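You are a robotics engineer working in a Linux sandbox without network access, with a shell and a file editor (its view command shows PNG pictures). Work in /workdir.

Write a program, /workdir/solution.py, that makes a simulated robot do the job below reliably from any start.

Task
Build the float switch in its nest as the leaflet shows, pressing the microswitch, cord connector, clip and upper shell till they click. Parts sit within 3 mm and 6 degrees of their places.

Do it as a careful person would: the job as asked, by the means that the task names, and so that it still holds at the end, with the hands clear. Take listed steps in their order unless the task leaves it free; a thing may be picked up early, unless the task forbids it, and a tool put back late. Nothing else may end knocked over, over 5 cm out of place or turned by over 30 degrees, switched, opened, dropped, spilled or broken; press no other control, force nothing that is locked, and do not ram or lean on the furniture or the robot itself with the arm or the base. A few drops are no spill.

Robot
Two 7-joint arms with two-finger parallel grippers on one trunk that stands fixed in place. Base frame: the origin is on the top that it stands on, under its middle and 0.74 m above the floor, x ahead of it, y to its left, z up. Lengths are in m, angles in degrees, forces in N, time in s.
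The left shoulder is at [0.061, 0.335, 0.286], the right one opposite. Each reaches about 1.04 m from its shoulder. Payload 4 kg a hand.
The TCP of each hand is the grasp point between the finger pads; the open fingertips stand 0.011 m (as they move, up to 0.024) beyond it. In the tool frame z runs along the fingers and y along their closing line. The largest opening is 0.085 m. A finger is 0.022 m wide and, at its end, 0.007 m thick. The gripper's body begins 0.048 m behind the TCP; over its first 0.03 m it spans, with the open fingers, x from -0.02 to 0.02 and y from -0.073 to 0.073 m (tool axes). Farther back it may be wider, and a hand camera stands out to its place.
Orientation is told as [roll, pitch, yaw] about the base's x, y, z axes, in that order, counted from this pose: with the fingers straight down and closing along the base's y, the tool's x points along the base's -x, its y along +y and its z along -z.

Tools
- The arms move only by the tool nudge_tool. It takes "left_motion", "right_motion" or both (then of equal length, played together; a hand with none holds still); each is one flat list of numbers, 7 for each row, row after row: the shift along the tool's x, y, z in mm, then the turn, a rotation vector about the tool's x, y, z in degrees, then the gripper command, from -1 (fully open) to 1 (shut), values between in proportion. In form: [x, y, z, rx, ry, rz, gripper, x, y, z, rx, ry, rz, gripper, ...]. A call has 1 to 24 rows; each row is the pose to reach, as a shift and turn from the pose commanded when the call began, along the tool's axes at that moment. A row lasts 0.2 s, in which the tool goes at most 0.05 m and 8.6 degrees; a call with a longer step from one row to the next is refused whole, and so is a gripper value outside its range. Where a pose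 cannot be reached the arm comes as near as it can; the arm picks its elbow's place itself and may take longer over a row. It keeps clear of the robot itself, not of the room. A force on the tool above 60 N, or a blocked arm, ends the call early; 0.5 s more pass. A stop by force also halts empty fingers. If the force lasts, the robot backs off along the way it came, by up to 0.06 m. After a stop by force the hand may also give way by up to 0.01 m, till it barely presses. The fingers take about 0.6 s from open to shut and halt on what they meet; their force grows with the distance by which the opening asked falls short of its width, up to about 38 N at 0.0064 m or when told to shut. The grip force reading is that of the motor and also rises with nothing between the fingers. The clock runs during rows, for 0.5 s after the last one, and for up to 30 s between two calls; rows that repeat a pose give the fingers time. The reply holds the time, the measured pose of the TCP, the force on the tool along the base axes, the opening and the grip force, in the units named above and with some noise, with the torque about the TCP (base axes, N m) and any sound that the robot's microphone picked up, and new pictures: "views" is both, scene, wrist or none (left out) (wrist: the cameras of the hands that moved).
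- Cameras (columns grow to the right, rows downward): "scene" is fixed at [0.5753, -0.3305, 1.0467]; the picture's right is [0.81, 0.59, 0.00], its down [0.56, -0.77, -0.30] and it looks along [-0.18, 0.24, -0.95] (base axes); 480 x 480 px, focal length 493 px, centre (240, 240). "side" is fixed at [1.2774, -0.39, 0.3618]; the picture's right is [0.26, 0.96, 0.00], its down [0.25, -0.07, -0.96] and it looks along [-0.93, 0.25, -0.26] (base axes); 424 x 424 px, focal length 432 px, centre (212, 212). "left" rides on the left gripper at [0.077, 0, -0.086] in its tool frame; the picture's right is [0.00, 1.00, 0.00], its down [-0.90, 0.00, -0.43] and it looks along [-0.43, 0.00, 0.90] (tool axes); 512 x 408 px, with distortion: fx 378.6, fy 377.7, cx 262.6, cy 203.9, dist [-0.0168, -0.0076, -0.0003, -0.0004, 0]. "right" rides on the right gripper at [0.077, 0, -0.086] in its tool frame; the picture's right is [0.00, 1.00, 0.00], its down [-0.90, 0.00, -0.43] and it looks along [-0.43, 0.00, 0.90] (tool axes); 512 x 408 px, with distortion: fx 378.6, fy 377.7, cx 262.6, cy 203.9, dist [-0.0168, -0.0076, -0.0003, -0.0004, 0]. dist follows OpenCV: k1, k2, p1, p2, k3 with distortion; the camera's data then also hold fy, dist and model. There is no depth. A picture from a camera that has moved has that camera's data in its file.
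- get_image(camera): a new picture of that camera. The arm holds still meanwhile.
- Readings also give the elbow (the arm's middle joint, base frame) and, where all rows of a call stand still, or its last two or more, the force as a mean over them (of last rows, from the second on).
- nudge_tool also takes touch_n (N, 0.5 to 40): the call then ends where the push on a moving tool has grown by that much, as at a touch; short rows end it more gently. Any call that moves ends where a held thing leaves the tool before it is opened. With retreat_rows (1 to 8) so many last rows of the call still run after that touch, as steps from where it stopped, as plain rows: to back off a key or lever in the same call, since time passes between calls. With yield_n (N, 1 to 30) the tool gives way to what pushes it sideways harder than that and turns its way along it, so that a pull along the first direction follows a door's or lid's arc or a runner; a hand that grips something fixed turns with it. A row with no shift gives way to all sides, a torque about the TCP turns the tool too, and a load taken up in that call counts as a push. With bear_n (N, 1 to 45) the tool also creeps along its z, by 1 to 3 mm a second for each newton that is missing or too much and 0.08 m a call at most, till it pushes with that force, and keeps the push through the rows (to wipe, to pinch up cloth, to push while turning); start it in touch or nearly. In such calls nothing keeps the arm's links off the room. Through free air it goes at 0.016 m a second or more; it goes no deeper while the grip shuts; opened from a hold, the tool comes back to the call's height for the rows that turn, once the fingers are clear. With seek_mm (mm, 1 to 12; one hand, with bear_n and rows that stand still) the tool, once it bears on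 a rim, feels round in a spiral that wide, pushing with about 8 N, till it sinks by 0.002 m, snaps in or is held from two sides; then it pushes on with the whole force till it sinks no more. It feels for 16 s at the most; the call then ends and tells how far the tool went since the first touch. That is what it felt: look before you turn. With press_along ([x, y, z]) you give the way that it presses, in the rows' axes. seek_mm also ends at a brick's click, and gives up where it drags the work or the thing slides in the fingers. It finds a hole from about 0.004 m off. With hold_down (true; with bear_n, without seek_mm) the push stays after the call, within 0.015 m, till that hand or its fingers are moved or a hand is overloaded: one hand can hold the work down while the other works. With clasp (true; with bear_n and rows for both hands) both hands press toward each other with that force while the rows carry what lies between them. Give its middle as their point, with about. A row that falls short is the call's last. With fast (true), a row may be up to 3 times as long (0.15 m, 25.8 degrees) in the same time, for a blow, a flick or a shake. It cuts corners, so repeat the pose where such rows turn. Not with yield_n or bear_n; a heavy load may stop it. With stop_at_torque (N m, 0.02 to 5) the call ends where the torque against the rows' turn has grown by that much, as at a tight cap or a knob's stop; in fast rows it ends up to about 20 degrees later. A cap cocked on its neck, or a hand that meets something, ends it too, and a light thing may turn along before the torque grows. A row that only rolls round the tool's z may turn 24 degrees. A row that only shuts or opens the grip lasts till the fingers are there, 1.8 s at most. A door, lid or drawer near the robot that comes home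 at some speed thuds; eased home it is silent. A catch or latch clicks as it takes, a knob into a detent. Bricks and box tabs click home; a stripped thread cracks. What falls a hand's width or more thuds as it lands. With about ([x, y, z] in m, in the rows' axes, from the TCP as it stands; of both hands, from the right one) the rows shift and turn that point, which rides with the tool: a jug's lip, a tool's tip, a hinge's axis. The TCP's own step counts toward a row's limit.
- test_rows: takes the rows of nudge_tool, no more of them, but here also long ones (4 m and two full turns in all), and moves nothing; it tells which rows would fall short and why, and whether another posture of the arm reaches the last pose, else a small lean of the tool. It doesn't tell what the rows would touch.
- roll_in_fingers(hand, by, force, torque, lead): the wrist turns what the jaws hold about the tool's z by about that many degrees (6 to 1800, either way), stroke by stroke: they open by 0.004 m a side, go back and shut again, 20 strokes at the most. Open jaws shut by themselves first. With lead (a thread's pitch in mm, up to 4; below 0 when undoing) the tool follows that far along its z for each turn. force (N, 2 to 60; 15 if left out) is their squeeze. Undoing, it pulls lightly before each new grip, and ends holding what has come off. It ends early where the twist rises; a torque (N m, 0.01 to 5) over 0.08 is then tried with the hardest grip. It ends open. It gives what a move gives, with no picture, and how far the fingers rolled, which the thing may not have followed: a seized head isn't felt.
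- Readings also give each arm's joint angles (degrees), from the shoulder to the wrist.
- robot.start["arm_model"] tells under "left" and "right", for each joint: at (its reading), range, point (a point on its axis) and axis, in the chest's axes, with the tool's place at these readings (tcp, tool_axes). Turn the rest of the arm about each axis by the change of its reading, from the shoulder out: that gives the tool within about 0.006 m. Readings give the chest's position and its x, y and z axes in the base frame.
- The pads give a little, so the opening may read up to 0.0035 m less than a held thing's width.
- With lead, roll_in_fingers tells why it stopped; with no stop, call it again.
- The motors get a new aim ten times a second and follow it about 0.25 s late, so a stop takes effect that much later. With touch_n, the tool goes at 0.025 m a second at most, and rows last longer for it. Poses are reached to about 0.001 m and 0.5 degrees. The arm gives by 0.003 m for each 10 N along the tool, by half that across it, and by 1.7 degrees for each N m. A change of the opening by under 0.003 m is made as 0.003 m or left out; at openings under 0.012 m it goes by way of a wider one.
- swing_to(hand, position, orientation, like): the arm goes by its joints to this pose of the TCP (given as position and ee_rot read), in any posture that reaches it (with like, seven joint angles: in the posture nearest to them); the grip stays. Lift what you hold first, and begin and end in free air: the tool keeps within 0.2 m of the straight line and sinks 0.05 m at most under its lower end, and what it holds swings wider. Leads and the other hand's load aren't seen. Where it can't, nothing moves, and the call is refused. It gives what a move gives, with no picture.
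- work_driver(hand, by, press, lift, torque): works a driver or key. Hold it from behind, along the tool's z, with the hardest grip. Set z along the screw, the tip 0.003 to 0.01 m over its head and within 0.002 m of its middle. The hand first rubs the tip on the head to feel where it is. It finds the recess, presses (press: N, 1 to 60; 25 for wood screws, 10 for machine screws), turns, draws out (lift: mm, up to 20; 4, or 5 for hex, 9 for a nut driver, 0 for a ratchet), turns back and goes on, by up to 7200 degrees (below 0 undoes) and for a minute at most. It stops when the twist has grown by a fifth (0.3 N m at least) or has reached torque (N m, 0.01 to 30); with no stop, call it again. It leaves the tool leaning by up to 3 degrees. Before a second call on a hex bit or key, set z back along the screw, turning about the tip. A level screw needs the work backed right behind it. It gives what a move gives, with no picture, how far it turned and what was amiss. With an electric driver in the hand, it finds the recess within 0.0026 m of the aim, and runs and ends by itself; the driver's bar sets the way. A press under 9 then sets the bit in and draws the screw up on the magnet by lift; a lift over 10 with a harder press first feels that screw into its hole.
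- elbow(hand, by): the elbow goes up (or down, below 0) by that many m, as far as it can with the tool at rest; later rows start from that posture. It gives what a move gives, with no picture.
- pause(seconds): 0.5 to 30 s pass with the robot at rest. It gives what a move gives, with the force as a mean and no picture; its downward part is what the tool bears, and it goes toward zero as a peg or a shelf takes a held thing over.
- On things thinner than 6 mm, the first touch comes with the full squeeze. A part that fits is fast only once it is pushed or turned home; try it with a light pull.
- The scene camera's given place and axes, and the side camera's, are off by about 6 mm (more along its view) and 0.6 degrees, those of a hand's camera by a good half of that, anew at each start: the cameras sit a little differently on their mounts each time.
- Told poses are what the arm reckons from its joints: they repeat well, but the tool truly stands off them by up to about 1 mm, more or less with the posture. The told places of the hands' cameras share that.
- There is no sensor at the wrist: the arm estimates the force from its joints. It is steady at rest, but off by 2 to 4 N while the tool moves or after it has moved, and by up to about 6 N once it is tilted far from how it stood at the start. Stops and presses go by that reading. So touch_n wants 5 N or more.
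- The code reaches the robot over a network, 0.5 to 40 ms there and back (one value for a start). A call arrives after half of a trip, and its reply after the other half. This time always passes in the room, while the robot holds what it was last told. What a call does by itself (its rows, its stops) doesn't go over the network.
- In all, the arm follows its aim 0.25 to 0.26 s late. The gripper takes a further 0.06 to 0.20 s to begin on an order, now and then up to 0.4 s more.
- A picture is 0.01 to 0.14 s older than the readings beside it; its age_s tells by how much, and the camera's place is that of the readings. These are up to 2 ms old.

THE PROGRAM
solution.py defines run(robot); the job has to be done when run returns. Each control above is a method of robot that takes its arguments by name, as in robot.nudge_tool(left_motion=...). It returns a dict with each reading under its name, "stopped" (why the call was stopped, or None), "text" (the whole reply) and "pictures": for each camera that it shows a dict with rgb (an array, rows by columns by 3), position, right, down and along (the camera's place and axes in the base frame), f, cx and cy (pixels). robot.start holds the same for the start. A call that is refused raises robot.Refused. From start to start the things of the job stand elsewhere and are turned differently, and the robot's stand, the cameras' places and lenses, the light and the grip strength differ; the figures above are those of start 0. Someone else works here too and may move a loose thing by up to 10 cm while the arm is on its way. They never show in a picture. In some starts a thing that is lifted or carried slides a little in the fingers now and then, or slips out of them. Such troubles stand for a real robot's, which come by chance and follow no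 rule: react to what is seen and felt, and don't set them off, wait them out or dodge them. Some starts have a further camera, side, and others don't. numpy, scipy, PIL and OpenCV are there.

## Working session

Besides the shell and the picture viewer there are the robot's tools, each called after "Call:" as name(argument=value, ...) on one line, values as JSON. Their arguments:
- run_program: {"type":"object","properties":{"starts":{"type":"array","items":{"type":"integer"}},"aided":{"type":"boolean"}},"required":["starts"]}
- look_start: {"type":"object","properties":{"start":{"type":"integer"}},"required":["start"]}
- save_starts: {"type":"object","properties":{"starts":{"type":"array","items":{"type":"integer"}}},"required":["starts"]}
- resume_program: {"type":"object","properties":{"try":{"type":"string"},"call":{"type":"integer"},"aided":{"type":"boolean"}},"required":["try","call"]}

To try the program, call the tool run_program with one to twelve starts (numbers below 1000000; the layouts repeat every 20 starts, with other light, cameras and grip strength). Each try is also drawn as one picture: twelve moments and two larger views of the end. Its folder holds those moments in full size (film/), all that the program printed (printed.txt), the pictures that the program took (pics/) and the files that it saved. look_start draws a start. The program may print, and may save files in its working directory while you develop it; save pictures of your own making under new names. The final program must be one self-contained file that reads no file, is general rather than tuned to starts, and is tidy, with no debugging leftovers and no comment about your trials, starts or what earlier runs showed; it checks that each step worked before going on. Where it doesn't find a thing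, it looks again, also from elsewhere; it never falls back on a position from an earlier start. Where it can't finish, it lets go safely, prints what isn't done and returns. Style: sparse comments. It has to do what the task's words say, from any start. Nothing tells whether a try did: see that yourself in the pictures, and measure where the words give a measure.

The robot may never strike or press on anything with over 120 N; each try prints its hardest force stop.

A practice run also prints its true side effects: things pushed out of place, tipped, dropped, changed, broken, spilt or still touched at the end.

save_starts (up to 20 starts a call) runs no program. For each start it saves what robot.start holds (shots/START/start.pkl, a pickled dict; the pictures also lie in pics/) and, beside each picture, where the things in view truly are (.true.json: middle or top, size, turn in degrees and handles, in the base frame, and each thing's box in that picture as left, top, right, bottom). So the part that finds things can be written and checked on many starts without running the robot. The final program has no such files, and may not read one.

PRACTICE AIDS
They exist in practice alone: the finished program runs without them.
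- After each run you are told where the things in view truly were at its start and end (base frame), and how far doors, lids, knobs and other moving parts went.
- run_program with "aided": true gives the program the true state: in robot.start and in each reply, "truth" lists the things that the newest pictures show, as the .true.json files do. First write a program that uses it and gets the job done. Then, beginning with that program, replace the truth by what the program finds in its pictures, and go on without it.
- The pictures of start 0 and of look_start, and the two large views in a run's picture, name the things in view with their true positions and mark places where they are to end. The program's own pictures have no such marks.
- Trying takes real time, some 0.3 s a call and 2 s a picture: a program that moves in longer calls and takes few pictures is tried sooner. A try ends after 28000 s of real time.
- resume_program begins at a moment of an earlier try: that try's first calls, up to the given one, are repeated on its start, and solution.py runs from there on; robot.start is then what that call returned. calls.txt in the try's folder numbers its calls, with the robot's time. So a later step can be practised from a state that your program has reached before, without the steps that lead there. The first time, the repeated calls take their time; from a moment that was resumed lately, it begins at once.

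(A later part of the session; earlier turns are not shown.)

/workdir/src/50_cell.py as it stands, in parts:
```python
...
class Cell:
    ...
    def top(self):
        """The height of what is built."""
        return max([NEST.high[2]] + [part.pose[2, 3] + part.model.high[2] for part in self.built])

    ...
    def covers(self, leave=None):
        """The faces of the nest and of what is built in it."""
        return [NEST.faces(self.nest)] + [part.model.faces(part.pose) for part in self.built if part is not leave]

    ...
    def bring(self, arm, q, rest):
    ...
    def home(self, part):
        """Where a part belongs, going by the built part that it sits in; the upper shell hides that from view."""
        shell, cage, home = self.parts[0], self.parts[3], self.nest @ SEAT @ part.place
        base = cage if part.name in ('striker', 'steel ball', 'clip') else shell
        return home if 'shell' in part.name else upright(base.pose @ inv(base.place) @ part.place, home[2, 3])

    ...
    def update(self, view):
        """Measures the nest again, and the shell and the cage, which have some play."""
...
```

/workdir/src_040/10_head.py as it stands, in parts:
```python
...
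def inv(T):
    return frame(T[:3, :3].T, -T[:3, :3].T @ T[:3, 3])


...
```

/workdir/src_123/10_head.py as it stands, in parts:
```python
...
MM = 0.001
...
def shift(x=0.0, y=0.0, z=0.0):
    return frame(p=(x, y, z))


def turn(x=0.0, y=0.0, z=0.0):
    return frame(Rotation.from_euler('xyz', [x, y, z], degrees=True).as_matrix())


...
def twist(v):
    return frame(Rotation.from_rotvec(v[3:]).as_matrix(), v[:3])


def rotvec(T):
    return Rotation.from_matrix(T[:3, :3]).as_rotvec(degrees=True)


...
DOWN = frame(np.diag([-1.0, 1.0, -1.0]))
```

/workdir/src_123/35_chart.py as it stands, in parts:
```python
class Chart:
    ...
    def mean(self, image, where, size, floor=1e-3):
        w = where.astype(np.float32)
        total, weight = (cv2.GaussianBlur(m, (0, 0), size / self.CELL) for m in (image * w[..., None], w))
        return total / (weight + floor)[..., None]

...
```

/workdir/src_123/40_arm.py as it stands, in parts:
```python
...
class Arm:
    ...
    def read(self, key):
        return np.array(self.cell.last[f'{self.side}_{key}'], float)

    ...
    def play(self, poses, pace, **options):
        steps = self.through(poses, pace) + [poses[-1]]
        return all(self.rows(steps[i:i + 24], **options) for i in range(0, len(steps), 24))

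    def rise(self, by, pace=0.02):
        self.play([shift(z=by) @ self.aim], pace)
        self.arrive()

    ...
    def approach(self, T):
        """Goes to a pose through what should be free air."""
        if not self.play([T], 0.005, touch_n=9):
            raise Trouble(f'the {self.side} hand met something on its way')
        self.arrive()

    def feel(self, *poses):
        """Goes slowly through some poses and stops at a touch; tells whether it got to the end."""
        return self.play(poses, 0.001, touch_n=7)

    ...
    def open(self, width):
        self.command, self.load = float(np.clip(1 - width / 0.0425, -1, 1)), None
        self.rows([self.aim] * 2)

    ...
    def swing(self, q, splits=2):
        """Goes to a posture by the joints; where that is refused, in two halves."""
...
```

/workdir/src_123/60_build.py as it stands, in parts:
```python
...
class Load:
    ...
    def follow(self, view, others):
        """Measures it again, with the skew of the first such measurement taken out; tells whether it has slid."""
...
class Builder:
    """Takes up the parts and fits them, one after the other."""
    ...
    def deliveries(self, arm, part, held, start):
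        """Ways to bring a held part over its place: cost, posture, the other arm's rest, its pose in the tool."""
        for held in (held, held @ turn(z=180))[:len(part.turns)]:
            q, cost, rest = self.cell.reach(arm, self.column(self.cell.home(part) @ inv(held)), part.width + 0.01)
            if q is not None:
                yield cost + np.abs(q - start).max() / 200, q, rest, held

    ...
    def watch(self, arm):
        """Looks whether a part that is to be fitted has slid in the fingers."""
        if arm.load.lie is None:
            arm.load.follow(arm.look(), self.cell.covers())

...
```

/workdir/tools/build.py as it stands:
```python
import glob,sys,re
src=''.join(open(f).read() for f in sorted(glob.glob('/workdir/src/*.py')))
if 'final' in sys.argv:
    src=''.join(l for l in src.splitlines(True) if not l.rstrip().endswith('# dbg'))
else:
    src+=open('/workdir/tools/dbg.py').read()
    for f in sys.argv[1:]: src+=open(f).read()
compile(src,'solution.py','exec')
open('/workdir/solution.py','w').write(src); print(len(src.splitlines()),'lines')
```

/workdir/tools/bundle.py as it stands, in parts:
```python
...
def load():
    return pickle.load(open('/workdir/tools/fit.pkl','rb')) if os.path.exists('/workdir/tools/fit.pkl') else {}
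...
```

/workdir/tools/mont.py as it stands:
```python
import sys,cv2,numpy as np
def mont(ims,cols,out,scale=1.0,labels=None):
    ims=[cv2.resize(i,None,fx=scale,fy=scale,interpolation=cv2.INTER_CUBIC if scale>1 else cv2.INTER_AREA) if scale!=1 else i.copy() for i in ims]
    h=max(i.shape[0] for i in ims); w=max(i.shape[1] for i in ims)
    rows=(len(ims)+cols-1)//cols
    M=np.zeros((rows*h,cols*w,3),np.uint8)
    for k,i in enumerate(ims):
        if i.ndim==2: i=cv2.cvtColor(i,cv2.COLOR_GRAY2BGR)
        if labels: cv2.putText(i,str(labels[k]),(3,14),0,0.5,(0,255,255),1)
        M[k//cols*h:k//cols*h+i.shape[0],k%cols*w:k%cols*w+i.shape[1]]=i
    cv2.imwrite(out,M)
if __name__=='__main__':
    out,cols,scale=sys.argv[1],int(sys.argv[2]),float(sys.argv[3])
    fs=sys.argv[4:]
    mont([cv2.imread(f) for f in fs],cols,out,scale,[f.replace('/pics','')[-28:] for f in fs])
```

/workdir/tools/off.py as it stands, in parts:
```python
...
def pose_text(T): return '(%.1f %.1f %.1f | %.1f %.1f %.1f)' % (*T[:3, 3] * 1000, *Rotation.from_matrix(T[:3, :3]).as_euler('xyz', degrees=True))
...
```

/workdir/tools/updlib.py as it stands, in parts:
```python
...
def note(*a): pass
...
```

```bash
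cd /workdir && export OMP_NUM_THREADS=1 OPENBLAS_NUM_THREADS=1; cat > tools/t_err.py <<'E'
exec(open('/workdir/tools/lib.py').read())
seqs=[]
for d in sorted(glob.glob('/workdir/runs/12[34]_*/log.pkl')+glob.glob('/workdir/runs/106_*/log.pkl')):
    s,log=pickle.load(open(d,'rb')); aim={'left':None,'right':None}; seq={}
    for k,a,o in log:
        if k=='swing_to':
            h=a['hand']; aim[h]=shift(*a['position'])@turn(*a['orientation'])@DOWN; seq[h]=[]; seqs.append((d[14:26],seq[h])); kind='swing'; dz=0
        elif k=='nudge_tool':
            h='left' if 'left_motion' in a else 'right'
            if aim[h] is None: continue
            if o['stopped']: aim[h]=None; continue
            r=np.array(a[h+'_motion'][-7:]); n=aim[h]@twist(np.r_[r[:3]*MM,np.radians(r[3:6])]); dz=(n-aim[h])[2,3]/MM; aim[h]=n; kind={None:'plain',9:'appr',7:'feel'}.get(a.get('touch_n'),'x')
        else: continue
        P=shift(*o[h+'_position'])@turn(*o[h+'_ee_rot'])@DOWN
        seq[h].append((kind,dz,(P-aim[h])[:3,3]/MM,rotvec(P@inv(aim[h])),o[h+'_width'],np.array(o[h+'_contact_force'])))
pickle.dump(seqs,open('/workdir/cache/errs.pkl','wb'))
E
python3 tools/t_err.py; cat > tools/t_err2.py <<'E'
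import pickle,numpy as np
np.set_printoptions(precision=2,suppress=True,linewidth=170)
seqs=pickle.load(open('/workdir/cache/errs.pkl','rb'))
X=[];Y=[]
for d,s in seqs:
    if d.startswith('124'): continue
    for i,e in enumerate(s):
        if e[0]=='feel' and e[1]<-5 and i>=3 and s[i-1][0]=='appr' and s[i-2][0]=='appr' and abs(e[2][2])<0.9 and i<7:
            X.append([s[i-1][2],s[i-2][2],s[0][2]]); Y.append(e[2]); break
X=np.array(X);Y=np.array(Y); print(len(Y),'rms',np.sqrt((Y**2).mean(0)),'mean',Y.mean(0),'rms prev',np.sqrt((X**2).mean(0)))
for ax in range(3):
    c,*_=np.linalg.lstsq(X[:,:,ax],Y[:,ax],rcond=None); print(ax,c,np.sqrt(((Y[:,ax]-X[:,:,ax]@c)**2).mean()))
# by index in the sequence
import collections
by=collections.defaultdict(list)
for d,s in seqs:
    for i,e in enumerate(s):
        if e[0] in('appr','swing') and np.abs(e[2]).max()<2: by[min(i,30)//3*3+(i>0)].append(e[2])
for k in sorted(by): print(k,len(by[k]),np.sqrt((np.array(by[k])**2).mean(0)))
E
python3 tools/t_err2.py
```

```text
57 rms [0.27 0.26 0.37] mean [-0.1  -0.02  0.01] rms prev [[0.3  0.28 0.27]
 [0.24 0.28 0.27]
 [0.37 0.35 0.4 ]]
0 [0.02 0.17 0.12] 0.2614926947005635
1 [ 0.14  0.14 -0.03] 0.24521011402305706
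2 [-0.03  0.17  0.12] 0.36518223532046695
0 1099 [0.34 0.32 0.35]
1 722 [0.27 0.29 0.31]
4 15 [0.24 0.27 0.27]
7 108 [0.36 0.26 0.29]
10 17 [0.49 0.21 0.28]
13 16 [0.41 0.26 0.29]
16 11 [0.47 0.2  0.46]
19 11 [0.37 0.32 0.24]
22 17 [0.29 0.25 0.3 ]
25 12 [0.47 0.33 0.29]
28 11 [0.47 0.44 0.23]
31 163 [0.51 0.37 0.36]
```

```bash
cd /workdir && cat > tools/x_window2.py <<'E'

_insert = Builder.insert
def _loose():
    t = _TRUTH
    if 'lower shell' not in t: return ''
    y = np.radians(t['lower shell']['yaw']); u = np.array([np.cos(y), np.sin(y), 0])
    return ' '.join('%.1f' % ((np.array(t[n]['centre']) - t['lower shell']['centre']) @ u * 1000) for n in ('ball cage', 'striker', 'steel ball'))
XS = (-0.5, 0.3, 1.1)
def _sweep(self, arm):
    cell, load, part = self.cell, arm.load, arm.load.part
    if part.name != 'upper shell' or getattr(self, 'swept', 0):
        return _insert(self, arm)
    self.swept = 1
    _, q, rest, load.pose = min(self.deliveries(arm, part, load.pose, arm.joints), key=lambda o: o[0])
    cell.bring(arm, q, rest)
    above = cell.top() + 0.003 - cell.home(part)[2, 3]
    for x in XS * 7:
        way = [(-2.0, 15), (x, 13.5), (x, 5), (0, 2.5)]
        for look in range(4):
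            view = arm.look()
            slid = load.follow(view, cell.covers())
            cell.update(view)
            goal = cell.home(part)
            arm.approach(goal @ shift(way[0][0] * MM, 0, above) @ inv(load.pose))
            if look and not slid:
                break
        before = _loose()
        arm.feel(*(goal @ shift(x * MM, 0, z * MM) @ inv(load.pose) for x, z in way))
        self.watch(arm)
        proud = self.proud(part, arm.pose @ load.pose)
        text = pose_text(inv(cell.home(part)) @ arm.pose @ load.pose); mid = _loose()
        load.proof = 1.1
        arm.play([goal @ shift(x * MM, 0, z * MM) @ inv(load.pose) for x, z in ((-0.5, 14), (-2, 15))], 0.002) if proud < 0.005 else 0
        arm.rise(above + 0.005 - (arm.pose @ load.pose - cell.home(part))[2, 3])
        arm.swing(q); arm.look()
        note('WIN', arm.side, x, text, 'proud %.1f' % (proud / MM), '|', before, '|', mid, '|', _loose())
    return _insert(self, arm)
Builder.insert = _sweep
E
python3 tools/build.py tools/x_window2.py; python3 - <<'E'
import glob,pickle
for d in sorted(glob.glob('/workdir/runs/12[34]_*/log.pkl')+glob.glob('/workdir/runs/106_*/log.pkl')):
    s,log=pickle.load(open(d,'rb')); print(d[14:26],'side' in s['pictures'],end='; ')
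E
```

```text
2131 lines
106_start161 True; 106_start170 True; 106_start171 True; 106_start175 True; 106_start184 True; 106_start193 True; 106_start215 True; 106_start222 True; 123_start164 True; 123_start183 True; 123_start222 True; 123_start240 True; 123_start247 True; 123_start256 True; 123_start257 True; 123_start258 True; 123_start259 True; 123_start260 True; 123_start261 True; 123_start262 True; 124_start183 True; 124_start193 True; 124_start202 True; 124_start215 True; 124_start217 True; 124_start228 True; 
```

Call:
run_program(starts=[183,193,215,202,217,228,258,261,262,247], aided=true)

```text
start 183: the program ran to its end; ended at 734 s after 490 calls; force stops 0; side effects: none; picture: runs/125_start183/film.png
truly, at the start (base frame, m): lower shell middle [0.366, -0.175, 0.009], turned -130.0 degrees; ball cage middle [0.321, -0.013, 0.008], turned -74.0 degrees; striker middle [0.319, 0.103, 0.01], turned -34.0 degrees; steel ball middle [0.739, 0.13, 0.01], turned -36.0 degrees; microswitch middle [0.38, -0.06, 0.005], turned 35.0 degrees; cord connector middle [0.524, -0.183, 0.008], turned 55.0 degrees; cage clip middle [0.537, 0.112, 0.008], turned 80.0 degrees; upper shell middle [0.639, 0.064, 0.014], turned 91.0 degrees; leaflet middle [0.592, 0.299, 0.133], turned -4.0 degrees
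truly, at the end (base frame, m): lower shell middle [0.502, -0.05, 0.017], turned 0.0 degrees; ball cage middle [0.484, -0.05, 0.02], turned 0.0 degrees; striker middle [0.505, -0.05, 0.025], turned 1.0 degrees; steel ball middle [0.484, -0.05, 0.024], turned -42.0 degrees; microswitch middle [0.524, -0.05, 0.023], turned 0.0 degrees; cord connector middle [0.56, -0.05, 0.022], turned 1.0 degrees; cage clip middle [0.484, -0.05, 0.032], turned 0.0 degrees; upper shell middle [0.502, -0.05, 0.032], turned 0.0 degrees
The float switch is built.
END sim time 734.2 calls 490 real 861

start 193: the program ran to its end; ended at 779 s after 503 calls; force stops 0; side effects: none; picture: runs/125_start193/film.png
truly, at the start (base frame, m): lower shell middle [0.205, -0.054, 0.009], turned 39.0 degrees; ball cage middle [0.423, -0.169, 0.008], turned 173.0 degrees; striker middle [0.498, 0.039, 0.01], turned 77.0 degrees; steel ball middle [0.535, -0.177, 0.01], turned 5.0 degrees; microswitch middle [0.43, 0.088, 0.005], turned 129.0 degrees; cord connector middle [0.308, -0.059, 0.008], turned 164.0 degrees; cage clip middle [0.623, 0.032, 0.008], turned -50.0 degrees; upper shell middle [0.322, -0.212, 0.014], turned 157.0 degrees; leaflet middle [0.468, 0.313, 0.133], turned 8.0 degrees
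truly, at the end (base frame, m): lower shell middle [0.452, -0.05, 0.017], turned 0.0 degrees; ball cage middle [0.435, -0.05, 0.02], turned 1.0 degrees; striker middle [0.456, -0.05, 0.025], turned 1.0 degrees; steel ball middle [0.431, -0.05, 0.024], turned -1.0 degrees; microswitch middle [0.475, -0.05, 0.023], turned 0.0 degrees; cord connector middle [0.51, -0.05, 0.022], turned 0.0 degrees; cage clip middle [0.435, -0.05, 0.032], turned 1.0 degrees; upper shell middle [0.452, -0.05, 0.032], turned 0.0 degrees
Trouble: the upper shell slipped out of the fingers
The float switch is built.
END sim time 779.2 calls 503 real 946

start 215: the program ran to its end; ended at 959 s after 568 calls; force stops 0; side effects: none; picture: runs/125_start215/film.png
truly, at the start (base frame, m): lower shell middle [0.294, -0.111, 0.009], turned 132.0 degrees; ball cage middle [0.295, -0.382, 0.008], turned -80.0 degrees; striker middle [0.412, -0.199, 0.01], turned 49.0 degrees; steel ball middle [0.392, -0.329, 0.01], turned 20.0 degrees; microswitch middle [0.125, -0.1, 0.005], turned -22.0 degrees; cord connector middle [0.424, -0.392, 0.008], turned -27.0 degrees; cage clip middle [0.18, -0.315, 0.008], turned 138.0 degrees; upper shell middle [0.512, -0.293, 0.014], turned 62.0 degrees; leaflet middle [0.497, 0.011, 0.133], turned -39.0 degrees
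truly, at the end (base frame, m): lower shell middle [0.214, -0.213, 0.017], turned -44.0 degrees; ball cage middle [0.201, -0.202, 0.02], turned -45.0 degrees; striker middle [0.211, -0.212, 0.025], turned -46.0 degrees; steel ball middle [0.194, -0.195, 0.024], turned -74.0 degrees; microswitch middle [0.23, -0.229, 0.023], turned -44.0 degrees; cord connector middle [0.255, -0.254, 0.022], turned -45.0 degrees; cage clip middle [0.201, -0.202, 0.032], turned 135.0 degrees; upper shell middle [0.213, -0.213, 0.032], turned -44.0 degrees
The float switch is built.
END sim time 958.8 calls 568 real 999

start 202: the program ran to its end; ended at 720 s after 481 calls; force stops 0; side effects: none; picture: runs/125_start202/film.png
truly, at the start (base frame, m): lower shell middle [0.35, -0.112, 0.009], turned -92.0 degrees; ball cage middle [0.387, 0.142, 0.008], turned -87.0 degrees; striker middle [0.209, 0.006, 0.01], turned -44.0 degrees; steel ball middle [0.564, 0.045, 0.01], turned -83.0 degrees; microswitch middle [0.273, -0.054, 0.005], turned 0.0 degrees; cord connector middle [0.524, 0.041, 0.008], turned -58.0 degrees; cage clip middle [0.723, 0.064, 0.008], turned -30.0 degrees; upper shell middle [0.7, -0.053, 0.014], turned 21.0 degrees; leaflet middle [0.498, 0.31, 0.133], turned -5.0 degrees
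truly, at the end (base frame, m): lower shell middle [0.502, -0.05, 0.017], turned 0.0 degrees; ball cage middle [0.485, -0.05, 0.02], turned 0.0 degrees; striker middle [0.506, -0.05, 0.025], turned 0.0 degrees; steel ball middle [0.483, -0.049, 0.024], turned -86.0 degrees; microswitch middle [0.524, -0.05, 0.023], turned 0.0 degrees; cord connector middle [0.56, -0.05, 0.022], turned 0.0 degrees; cage clip middle [0.485, -0.05, 0.032], turned 0.0 degrees; upper shell middle [0.502, -0.05, 0.032], turned 0.0 degrees
The float switch is built.
END sim time 720.4 calls 481 real 851

start 217: the program ran to its end; ended at 775 s after 496 calls; force stops 0; side effects: none; picture: runs/125_start217/film.png
truly, at the start (base frame, m): lower shell middle [0.237, -0.215, 0.009], turned -153.0 degrees; ball cage middle [0.228, -0.037, 0.008], turned 174.0 degrees; striker middle [0.246, 0.037, 0.01], turned 39.0 degrees; steel ball middle [0.603, -0.134, 0.01], turned -58.0 degrees; microswitch middle [0.188, 0.02, 0.005], turned 32.0 degrees; cord connector middle [0.335, -0.267, 0.008], turned -166.0 degrees; cage clip middle [0.464, -0.175, 0.008], turned -143.0 degrees; upper shell middle [0.488, 0.031, 0.014], turned -61.0 degrees; leaflet middle [0.425, 0.257, 0.133], turned -8.0 degrees
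truly, at the end (base frame, m): lower shell middle [0.402, -0.1, 0.017], turned 0.0 degrees; ball cage middle [0.385, -0.099, 0.02], turned 0.0 degrees; striker middle [0.406, -0.099, 0.025], turned 0.0 degrees; steel ball middle [0.382, -0.1, 0.024], turned -17.0 degrees; microswitch middle [0.425, -0.1, 0.023], turned 0.0 degrees; cord connector middle [0.46, -0.1, 0.022], turned 0.0 degrees; cage clip middle [0.385, -0.099, 0.032], turned 180.0 degrees; upper shell middle [0.402, -0.1, 0.032], turned 0.0 degrees
Trouble: the steel ball slipped out of the fingers
The float switch is built.
END sim time 774.9 calls 496 real 892

start 228: the program ran to its end; ended at 873 s after 554 calls; force stops 0; side effects: none; picture: runs/125_start228/film.png
truly, at the start (base frame, m): lower shell middle [0.147, -0.121, 0.009], turned -99.0 degrees; ball cage middle [0.419, 0.028, 0.008], turned 77.0 degrees; striker middle [0.272, -0.134, 0.01], turned 108.0 degrees; steel ball middle [0.472, -0.055, 0.01], turned -112.0 degrees; microswitch middle [0.081, -0.164, 0.005], turned -112.0 degrees; cord connector middle [0.31, 0.033, 0.008], turned 69.0 degrees; cage clip middle [0.508, 0.067, 0.008], turned 62.0 degrees; upper shell middle [0.406, -0.206, 0.014], turned -16.0 degrees; leaflet middle [0.42, 0.278, 0.133], turned 11.0 degrees
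truly, at the end (base frame, m): lower shell middle [0.302, -0.05, 0.017], turned 0.0 degrees; ball cage middle [0.284, -0.05, 0.02], turned -1.0 degrees; striker middle [0.305, -0.051, 0.025], turned -1.0 degrees; steel ball middle [0.276, -0.05, 0.024], turned -113.0 degrees; microswitch middle [0.324, -0.05, 0.023], turned 0.0 degrees; cord connector middle [0.36, -0.05, 0.022], turned -1.0 degrees; cage clip middle [0.284, -0.05, 0.032], turned -1.0 degrees; upper shell middle [0.302, -0.05, 0.032], turned 0.0 degrees
TROUBLE no click upper shell
The float switch is built.
END sim time 872.9 calls 554 real 1011

start 258: the program ran to its end; ended at 716 s after 482 calls; force stops 0; side effects: none; picture: runs/125_start258/film.png
truly, at the start (base frame, m): lower shell middle [0.419, 0.093, 0.009], turned -31.0 degrees; ball cage middle [0.41, -0.291, 0.008], turned 68.0 degrees; striker middle [0.361, 0.008, 0.01], turned -75.0 degrees; steel ball middle [0.172, -0.244, 0.01], turned 33.0 degrees; microswitch middle [0.243, 0.118, 0.005], turned -42.0 degrees; cord connector middle [0.301, 0.019, 0.008], turned 66.0 degrees; cage clip middle [0.201, 0.056, 0.008], turned 124.0 degrees; upper shell middle [0.314, -0.427, 0.014], turned 11.0 degrees; leaflet middle [0.652, -0.092, 0.133], turned -84.0 degrees
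truly, at the end (base frame, m): lower shell middle [0.3, -0.152, 0.017], turned -90.0 degrees; ball cage middle [0.299, -0.134, 0.02], turned -90.0 degrees; striker middle [0.3, -0.154, 0.025], turned -91.0 degrees; steel ball middle [0.299, -0.135, 0.024], turned 154.0 degrees; microswitch middle [0.3, -0.174, 0.023], turned -90.0 degrees; cord connector middle [0.3, -0.21, 0.022], turned -90.0 degrees; cage clip middle [0.299, -0.134, 0.032], turned 90.0 degrees; upper shell middle [0.3, -0.152, 0.032], turned -90.0 degrees
The float switch is built.
END sim time 716.3 calls 482 real 864

start 261: the program ran to its end; ended at 744 s after 485 calls; force stops 0; side effects: none; picture: runs/125_start261/film.png
truly, at the start (base frame, m): lower shell middle [0.41, 0.081, 0.009], turned 147.0 degrees; ball cage middle [0.294, -0.182, 0.008], turned 87.0 degrees; striker middle [0.281, -0.077, 0.01], turned 38.0 degrees; steel ball middle [0.616, -0.081, 0.01], turned -126.0 degrees; microswitch middle [0.184, -0.176, 0.005], turned 151.0 degrees; cord connector middle [0.528, 0.001, 0.008], turned -111.0 degrees; cage clip middle [0.734, -0.087, 0.008], turned 59.0 degrees; upper shell middle [0.399, -0.247, 0.014], turned 166.0 degrees; leaflet middle [0.417, 0.258, 0.133], turned 3.0 degrees
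truly, at the end (base frame, m): lower shell middle [0.452, -0.1, 0.017], turned 0.0 degrees; ball cage middle [0.435, -0.1, 0.02], turned -1.0 degrees; striker middle [0.453, -0.101, 0.025], turned -2.0 degrees; steel ball middle [0.435, -0.1, 0.024], turned -129.0 degrees; microswitch middle [0.474, -0.1, 0.023], turned 0.0 degrees; cord connector middle [0.51, -0.1, 0.022], turned 0.0 degrees; cage clip middle [0.435, -0.1, 0.032], turned -1.0 degrees; upper shell middle [0.452, -0.1, 0.032], turned 0.0 degrees
The float switch is built.
END sim time 743.6 calls 485 real 875

start 262: the program ran to its end; ended at 693 s after 475 calls; force stops 0; side effects: none; picture: runs/125_start262/film.png
truly, at the start (base frame, m): lower shell middle [0.35, -0.112, 0.009], turned -92.0 degrees; ball cage middle [0.387, 0.141, 0.008], turned -87.0 degrees; striker middle [0.209, 0.006, 0.01], turned -44.0 degrees; steel ball middle [0.564, 0.045, 0.01], turned -83.0 degrees; microswitch middle [0.273, -0.054, 0.005], turned 0.0 degrees; cord connector middle [0.524, 0.041, 0.008], turned -58.0 degrees; cage clip middle [0.723, 0.064, 0.008], turned -30.0 degrees; upper shell middle [0.7, -0.053, 0.014], turned 21.0 degrees; leaflet middle [0.498, 0.31, 0.133], turned -5.0 degrees
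truly, at the end (base frame, m): lower shell middle [0.502, -0.05, 0.017], turned 0.0 degrees; ball cage middle [0.485, -0.049, 0.02], turned 0.0 degrees; striker middle [0.505, -0.049, 0.025], turned -1.0 degrees; steel ball middle [0.479, -0.05, 0.024], turned -88.0 degrees; microswitch middle [0.524, -0.05, 0.023], turned -1.0 degrees; cord connector middle [0.56, -0.05, 0.022], turned 0.0 degrees; cage clip middle [0.485, -0.049, 0.032], turned 0.0 degrees; upper shell middle [0.502, -0.05, 0.032], turned 0.0 degrees
The float switch is built.
END sim time 692.9 calls 475 real 838

start 247: the program ran to its end; ended at 783 s after 504 calls; force stops 0; side effects: none; picture: runs/125_start247/film.png
truly, at the start (base frame, m): lower shell middle [0.163, 0.049, 0.009], turned 22.0 degrees; ball cage middle [0.17, -0.044, 0.008], turned 35.0 degrees; striker middle [0.189, -0.11, 0.01], turned 60.0 degrees; steel ball middle [0.422, 0.036, 0.01], turned 55.0 degrees; microswitch middle [0.099, 0.134, 0.005], turned -166.0 degrees; cord connector middle [0.385, -0.237, 0.008], turned -70.0 degrees; cage clip middle [0.121, -0.172, 0.008], turned 24.0 degrees; upper shell middle [0.435, -0.084, 0.014], turned -114.0 degrees; leaflet middle [0.639, -0.073, 0.133], turned -87.0 degrees
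truly, at the end (base frame, m): lower shell middle [0.3, -0.052, 0.017], turned -90.0 degrees; ball cage middle [0.3, -0.034, 0.02], turned -90.0 degrees; striker middle [0.3, -0.055, 0.025], turned -90.0 degrees; steel ball middle [0.3, -0.031, 0.024], turned 42.0 degrees; microswitch middle [0.3, -0.074, 0.023], turned -90.0 degrees; cord connector middle [0.3, -0.11, 0.022], turned -90.0 degrees; cage clip middle [0.3, -0.034, 0.032], turned 90.0 degrees; upper shell middle [0.3, -0.052, 0.032], turned -90.0 degrees
Trouble: the lower shell slipped out of the fingers
The float switch is built.
END sim time 783.2 calls 504 real 942
```

```bash
cd /workdir; cat > tools/winstat.py <<'E'
import glob,sys,collections,numpy as np,re
tot=collections.defaultdict(list)
for d in sorted(glob.glob('/workdir/runs/%s_*/notes.txt'%sys.argv[1])):
    row=collections.defaultdict(str); mv=[]
    for l in open(d):
        if l.startswith('WIN'):
            w=l.split(); x=w[2]; p=float(l.split('proud')[1].split('|')[0]); st=[np.array(s.split(),float) for s in l.split('proud')[1].split('|')[1:]]
            row[x]+='.' if p<3.5 else 'r' if p<6.5 else 'X' if p<11 else 'C'
            dd=st[2]-st[0]; d1=st[1]-st[0]
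            tot[x].append((p<3.5,abs(d1[2]),abs(d1[1]),abs(dd[2]-d1[2])))
            if abs(dd[1:]).max()>1.5 or abs(d1[1:]).max()>1.5: mv.append('%s p%.0f %s>%s>%s'%(x,p,st[0][1:],st[1][1:],st[2][1:]))
    print(d[14:26],w[1],dict(row),*mv,sep='  ')
for x,v in tot.items():
    v=np.array(v); ok=v[:,0]>0
    print(x,len(v),'ok %.2f'%ok.mean(),'ball moved ok %.2f fail %.2f'%(v[ok,1].mean(),v[~ok,1].mean()),'striker ok %.2f fail %.2f'%(v[ok,2].mean(),v[~ok,2].mean()),'on rise %.2f'%v[:,3].mean())
E
python3 tools/winstat.py 125; grep -A32 "WIN" runs/125_start228/notes.txt | tail -34 | cut -c1-180
```

```text
125_start183  left  {'-0.5': '..X.r..', '0.3': '.r.rr..', '1.1': 'r..rr..'}  0.3 p3 [  3. -21.]>[  4. -18.]>[  4. -18.]
125_start193  left  {'-0.5': '..X.r..', '0.3': 'r.r....', '1.1': '...r...'}
125_start202  right  {'-0.5': '.......', '0.3': '..rX...', '1.1': '..r....'}  1.1 p3 [  3. -22.]>[  5. -21.]>[  5. -21.]  0.3 p3 [  4. -21.]>[  4. -19.]>[  4. -19.]
125_start215  left  {'-0.5': '.......', '0.3': '....r..', '1.1': '......r'}  -0.5 p2 [  4.2 -19.8]>[ -2.1 -24.7]>[ -2.1 -24.7]
125_start217  right  {'-0.5': '.....r.', '0.3': '.....X.', '1.1': 'X...r..'}
125_start228  right  {'-0.5': '...X..r', '0.3': '..r.X..', '1.1': '.......'}  0.3 p4 [  3. -21.]>[  4. -19.]>[  4. -13.]  -0.5 p3 [  5. -13.]>[  4. -27.]>[  4. -27.]  1.1 p3 [  4. -27.]>[  6. -11.]>[  6. -11.]  -0.5 p3 [  6. -11.]>[  6. -14.]>[  6. -14.]  -0.5 p5 [  5. -14.]>[  5. -12.]>[  4. -27.]  1.1 p3 [  4. -27.]>[  5. -25.]>[  5. -25.]
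125_start247  left  {'-0.5': 'Xr.rrrr', '0.3': 'XXXrrrr', '1.1': 'C.rrrrX'}
125_start258  right  {'-0.5': 'X......', '0.3': '.......', '1.1': '.......'}  1.1 p3 [  3. -21.]>[  4. -17.]>[  4. -17.]
125_start261  right  {'-0.5': 'XX.....', '0.3': '..rrr..', '1.1': '...r..r'}  -0.5 p3 [  5. -20.]>[  1. -20.]>[  1. -20.]  0.3 p4 [  1. -20.]>[  3. -17.]>[  3. -18.]  -0.5 p2 [  4. -18.]>[  0. -17.]>[  1. -16.]
125_start262  right  {'-0.5': '.......', '0.3': '....X..', '1.1': '.......'}  1.1 p2 [  3. -20.]>[  3. -20.]>[  4. -18.]  -0.5 p3 [  4. -18.]>[  5. -12.]>[  4. -27.]  1.1 p2 [  4. -27.]>[  4. -25.]>[  4. -25.]  1.1 p3 [  4. -25.]>[  2. -24.]>[  2. -24.]
-0.5 70 ok 0.77 ball moved ok 0.74 fail 0.50 striker ok 0.58 fail 0.38 on rise 0.53
0.3 70 ok 0.69 ball moved ok 0.47 fail 0.50 striker ok 0.16 fail 0.32 on rise 0.14
1.1 70 ok 0.77 ball moved ok 0.79 fail 0.36 striker ok 0.58 fail 0.25 on rise 0.17
in hand (-0.6 0.2 -0.1 | 0.0 1.0 0.4) kept 0.671 free 0.866 px 0.952 0.057
WIN right 1.1 (-0.1 -0.1 3.1 | 0.1 0.0 -0.2) proud 3.1 | -17.0 4.0 -27.0 | -17.0 5.0 -25.0 | -17.0 5.0 -25.0
in hand (0.1 0.1 -0.4 | 0.0 0.1 0.2) kept 0.732 free 0.775 px 0.483 0.057
nest moved (-0.1 -0.1 0.0 | 0.0 0.0 -0.0) 0.83 / lower shell (-0.2 0.1 -0.0 | -0.0 -0.0 0.0) 0.57 / ball cage (-0.4 0.6 0.0 | -0.0 0.0 0.2) 0.36
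hover error (0.7 0.1 55.0 | 0.1 0.0 -0.2)
in hand (-0.5 0.2 -0.1 | 0.0 0.9 0.3) kept 0.736 free 0.832 px 0.754 0.057
nest moved (0.1 0.2 0.1 | 0.0 -0.0 -0.0) 0.75 / lower shell (-0.2 0.1 0.0 | 0.0 0.0 0.0) 0.00 / ball cage (-0.6 0.1 0.0 | 0.0 0.0 0.4) 0.00
hover error (-2.3 -0.0 25.2 | 0.1 -0.0 -0.1)
   [nudge_tool t=698.1] stopped in row 5 (right hand): the force on the tool changed by as much as was asked; the commanded pose now lies on the row's line, as far along as the too
in hand (0.4 0.2 1.6 | 0.0 -4.0 0.3) kept 0.701 free 0.844 px 1.021 0.057
down (-0.6 0.1 3.6 | 0.1 -0.3 -0.1) [-0.6 -0.4  2.3] proud 3.825
in hand (0.4 0.2 1.5 | 0.0 -3.7 0.3) kept 0.697 free 0.84 px 0.954 0.057
nest moved (-0.3 -0.3 0.0 | 0.0 -0.0 0.0) 0.78 / lower shell (-0.4 0.3 -0.0 | -0.0 -0.0 -0.1) 0.49 / ball cage (-0.6 0.1 0.0 | 0.0 0.0 0.4) 0.00
hover error (-0.5 0.4 30.6 | 0.1 -0.4 -0.2)
in hand (0.4 0.2 1.5 | 0.0 -3.4 0.5) kept 0.716 free 0.837 px 0.844 0.057
nest moved (0.2 0.2 0.1 | 0.0 0.0 -0.0) 0.72 / lower shell (-0.4 0.3 0.0 | 0.0 0.0 -0.1) 0.00 / ball cage (-0.6 0.1 0.0 | 0.0 0.0 0.4) 0.00
hover error (-2.5 -0.1 25.3 | 0.1 -0.4 -0.1)
   [nudge_tool t=710.9] stopped in row 5 (right hand): the force on the tool changed by as much as was asked; the commanded pose now lies on the row's line, as far along as the too
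in hand (0.4 0.2 1.4 | 0.0 -3.5 0.3) kept 0.716 free 0.82 px 0.895 0.057
down (-0.4 0.6 3.2 | 0.1 -0.4 -0.2) [-1.2 -0.7  0.5] proud 3.579
in hand (0.3 0.2 1.5 | 0.0 -3.4 0.5) kept 0.692 free 0.824 px 0.887 0.057
nest moved (-0.0 -0.2 -0.2 | 0.0 -0.0 0.0) 0.79 / lower shell (-0.3 0.4 0.0 | -0.0 0.0 -0.2) 0.47 / ball cage (-0.6 0.1 0.0 | 0.0 0.0 0.4) 0.00
hover error (-0.4 1.2 30.7 | 0.1 -0.4 -0.2)
in hand (0.4 0.2 1.5 | 0.0 -3.8 0.3) kept 0.732 free 0.846 px 0.949 0.057
nest moved (-0.0 0.1 0.2 | 0.0 -0.0 -0.0) 0.76 / lower shell (-0.1 0.4 0.0 | -0.0 0.0 -0.2) 0.11 / ball cage (-0.6 0.1 0.0 | 0.0 0.0 0.4) 0.00
hover error (-1.9 0.7 25.5 | 0.1 -0.4 -0.2)
   [nudge_tool t=723.9] stopped in row 5 (right hand): the force on the tool changed by as much as was asked; the commanded pose now lies on the row's line, as far along as the too
in hand (0.4 0.2 1.5 | 0.1 -3.8 0.3) kept 0.716 free 0.825 px 0.966 0.057
down (-0.0 1.1 3.7 | 0.1 -0.4 -0.2) [ 0.7 -0.3  0.6] proud 4.094
in hand (0.4 0.2 1.5 | 0.0 -3.5 0.3) kept 0.696 free 0.836 px 0.959 0.057
nest moved (-0.1 -0.0 -0.0 | 0.0 -0.0 0.0) 0.78 / lower shell (-0.2 0.4 0.0 | 0.0 0.0 -0.1) 0.46 / ball cage (-0.6 0.1 0.0 | 0.0 0.0 0.4) 0.00
hover error (-0.1 -0.4 29.9 | 0.1 -0.4 -0.2)
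in hand (0.4 0.2 1.5 | 0.0 -3.5 0.5) kept 0.723 free 0.84 px 0.849 0.057
nest moved (0.0 0.0 -0.0 | 0.0 -0.0 -0.0) 0.73 / lower shell (-0.2 0.4 0.0 | 0.0 0.0 -0.1) 0.00 / ball cage (-0.6 0.1 0.0 | 0.0 0.0 0.4) 0.00
```

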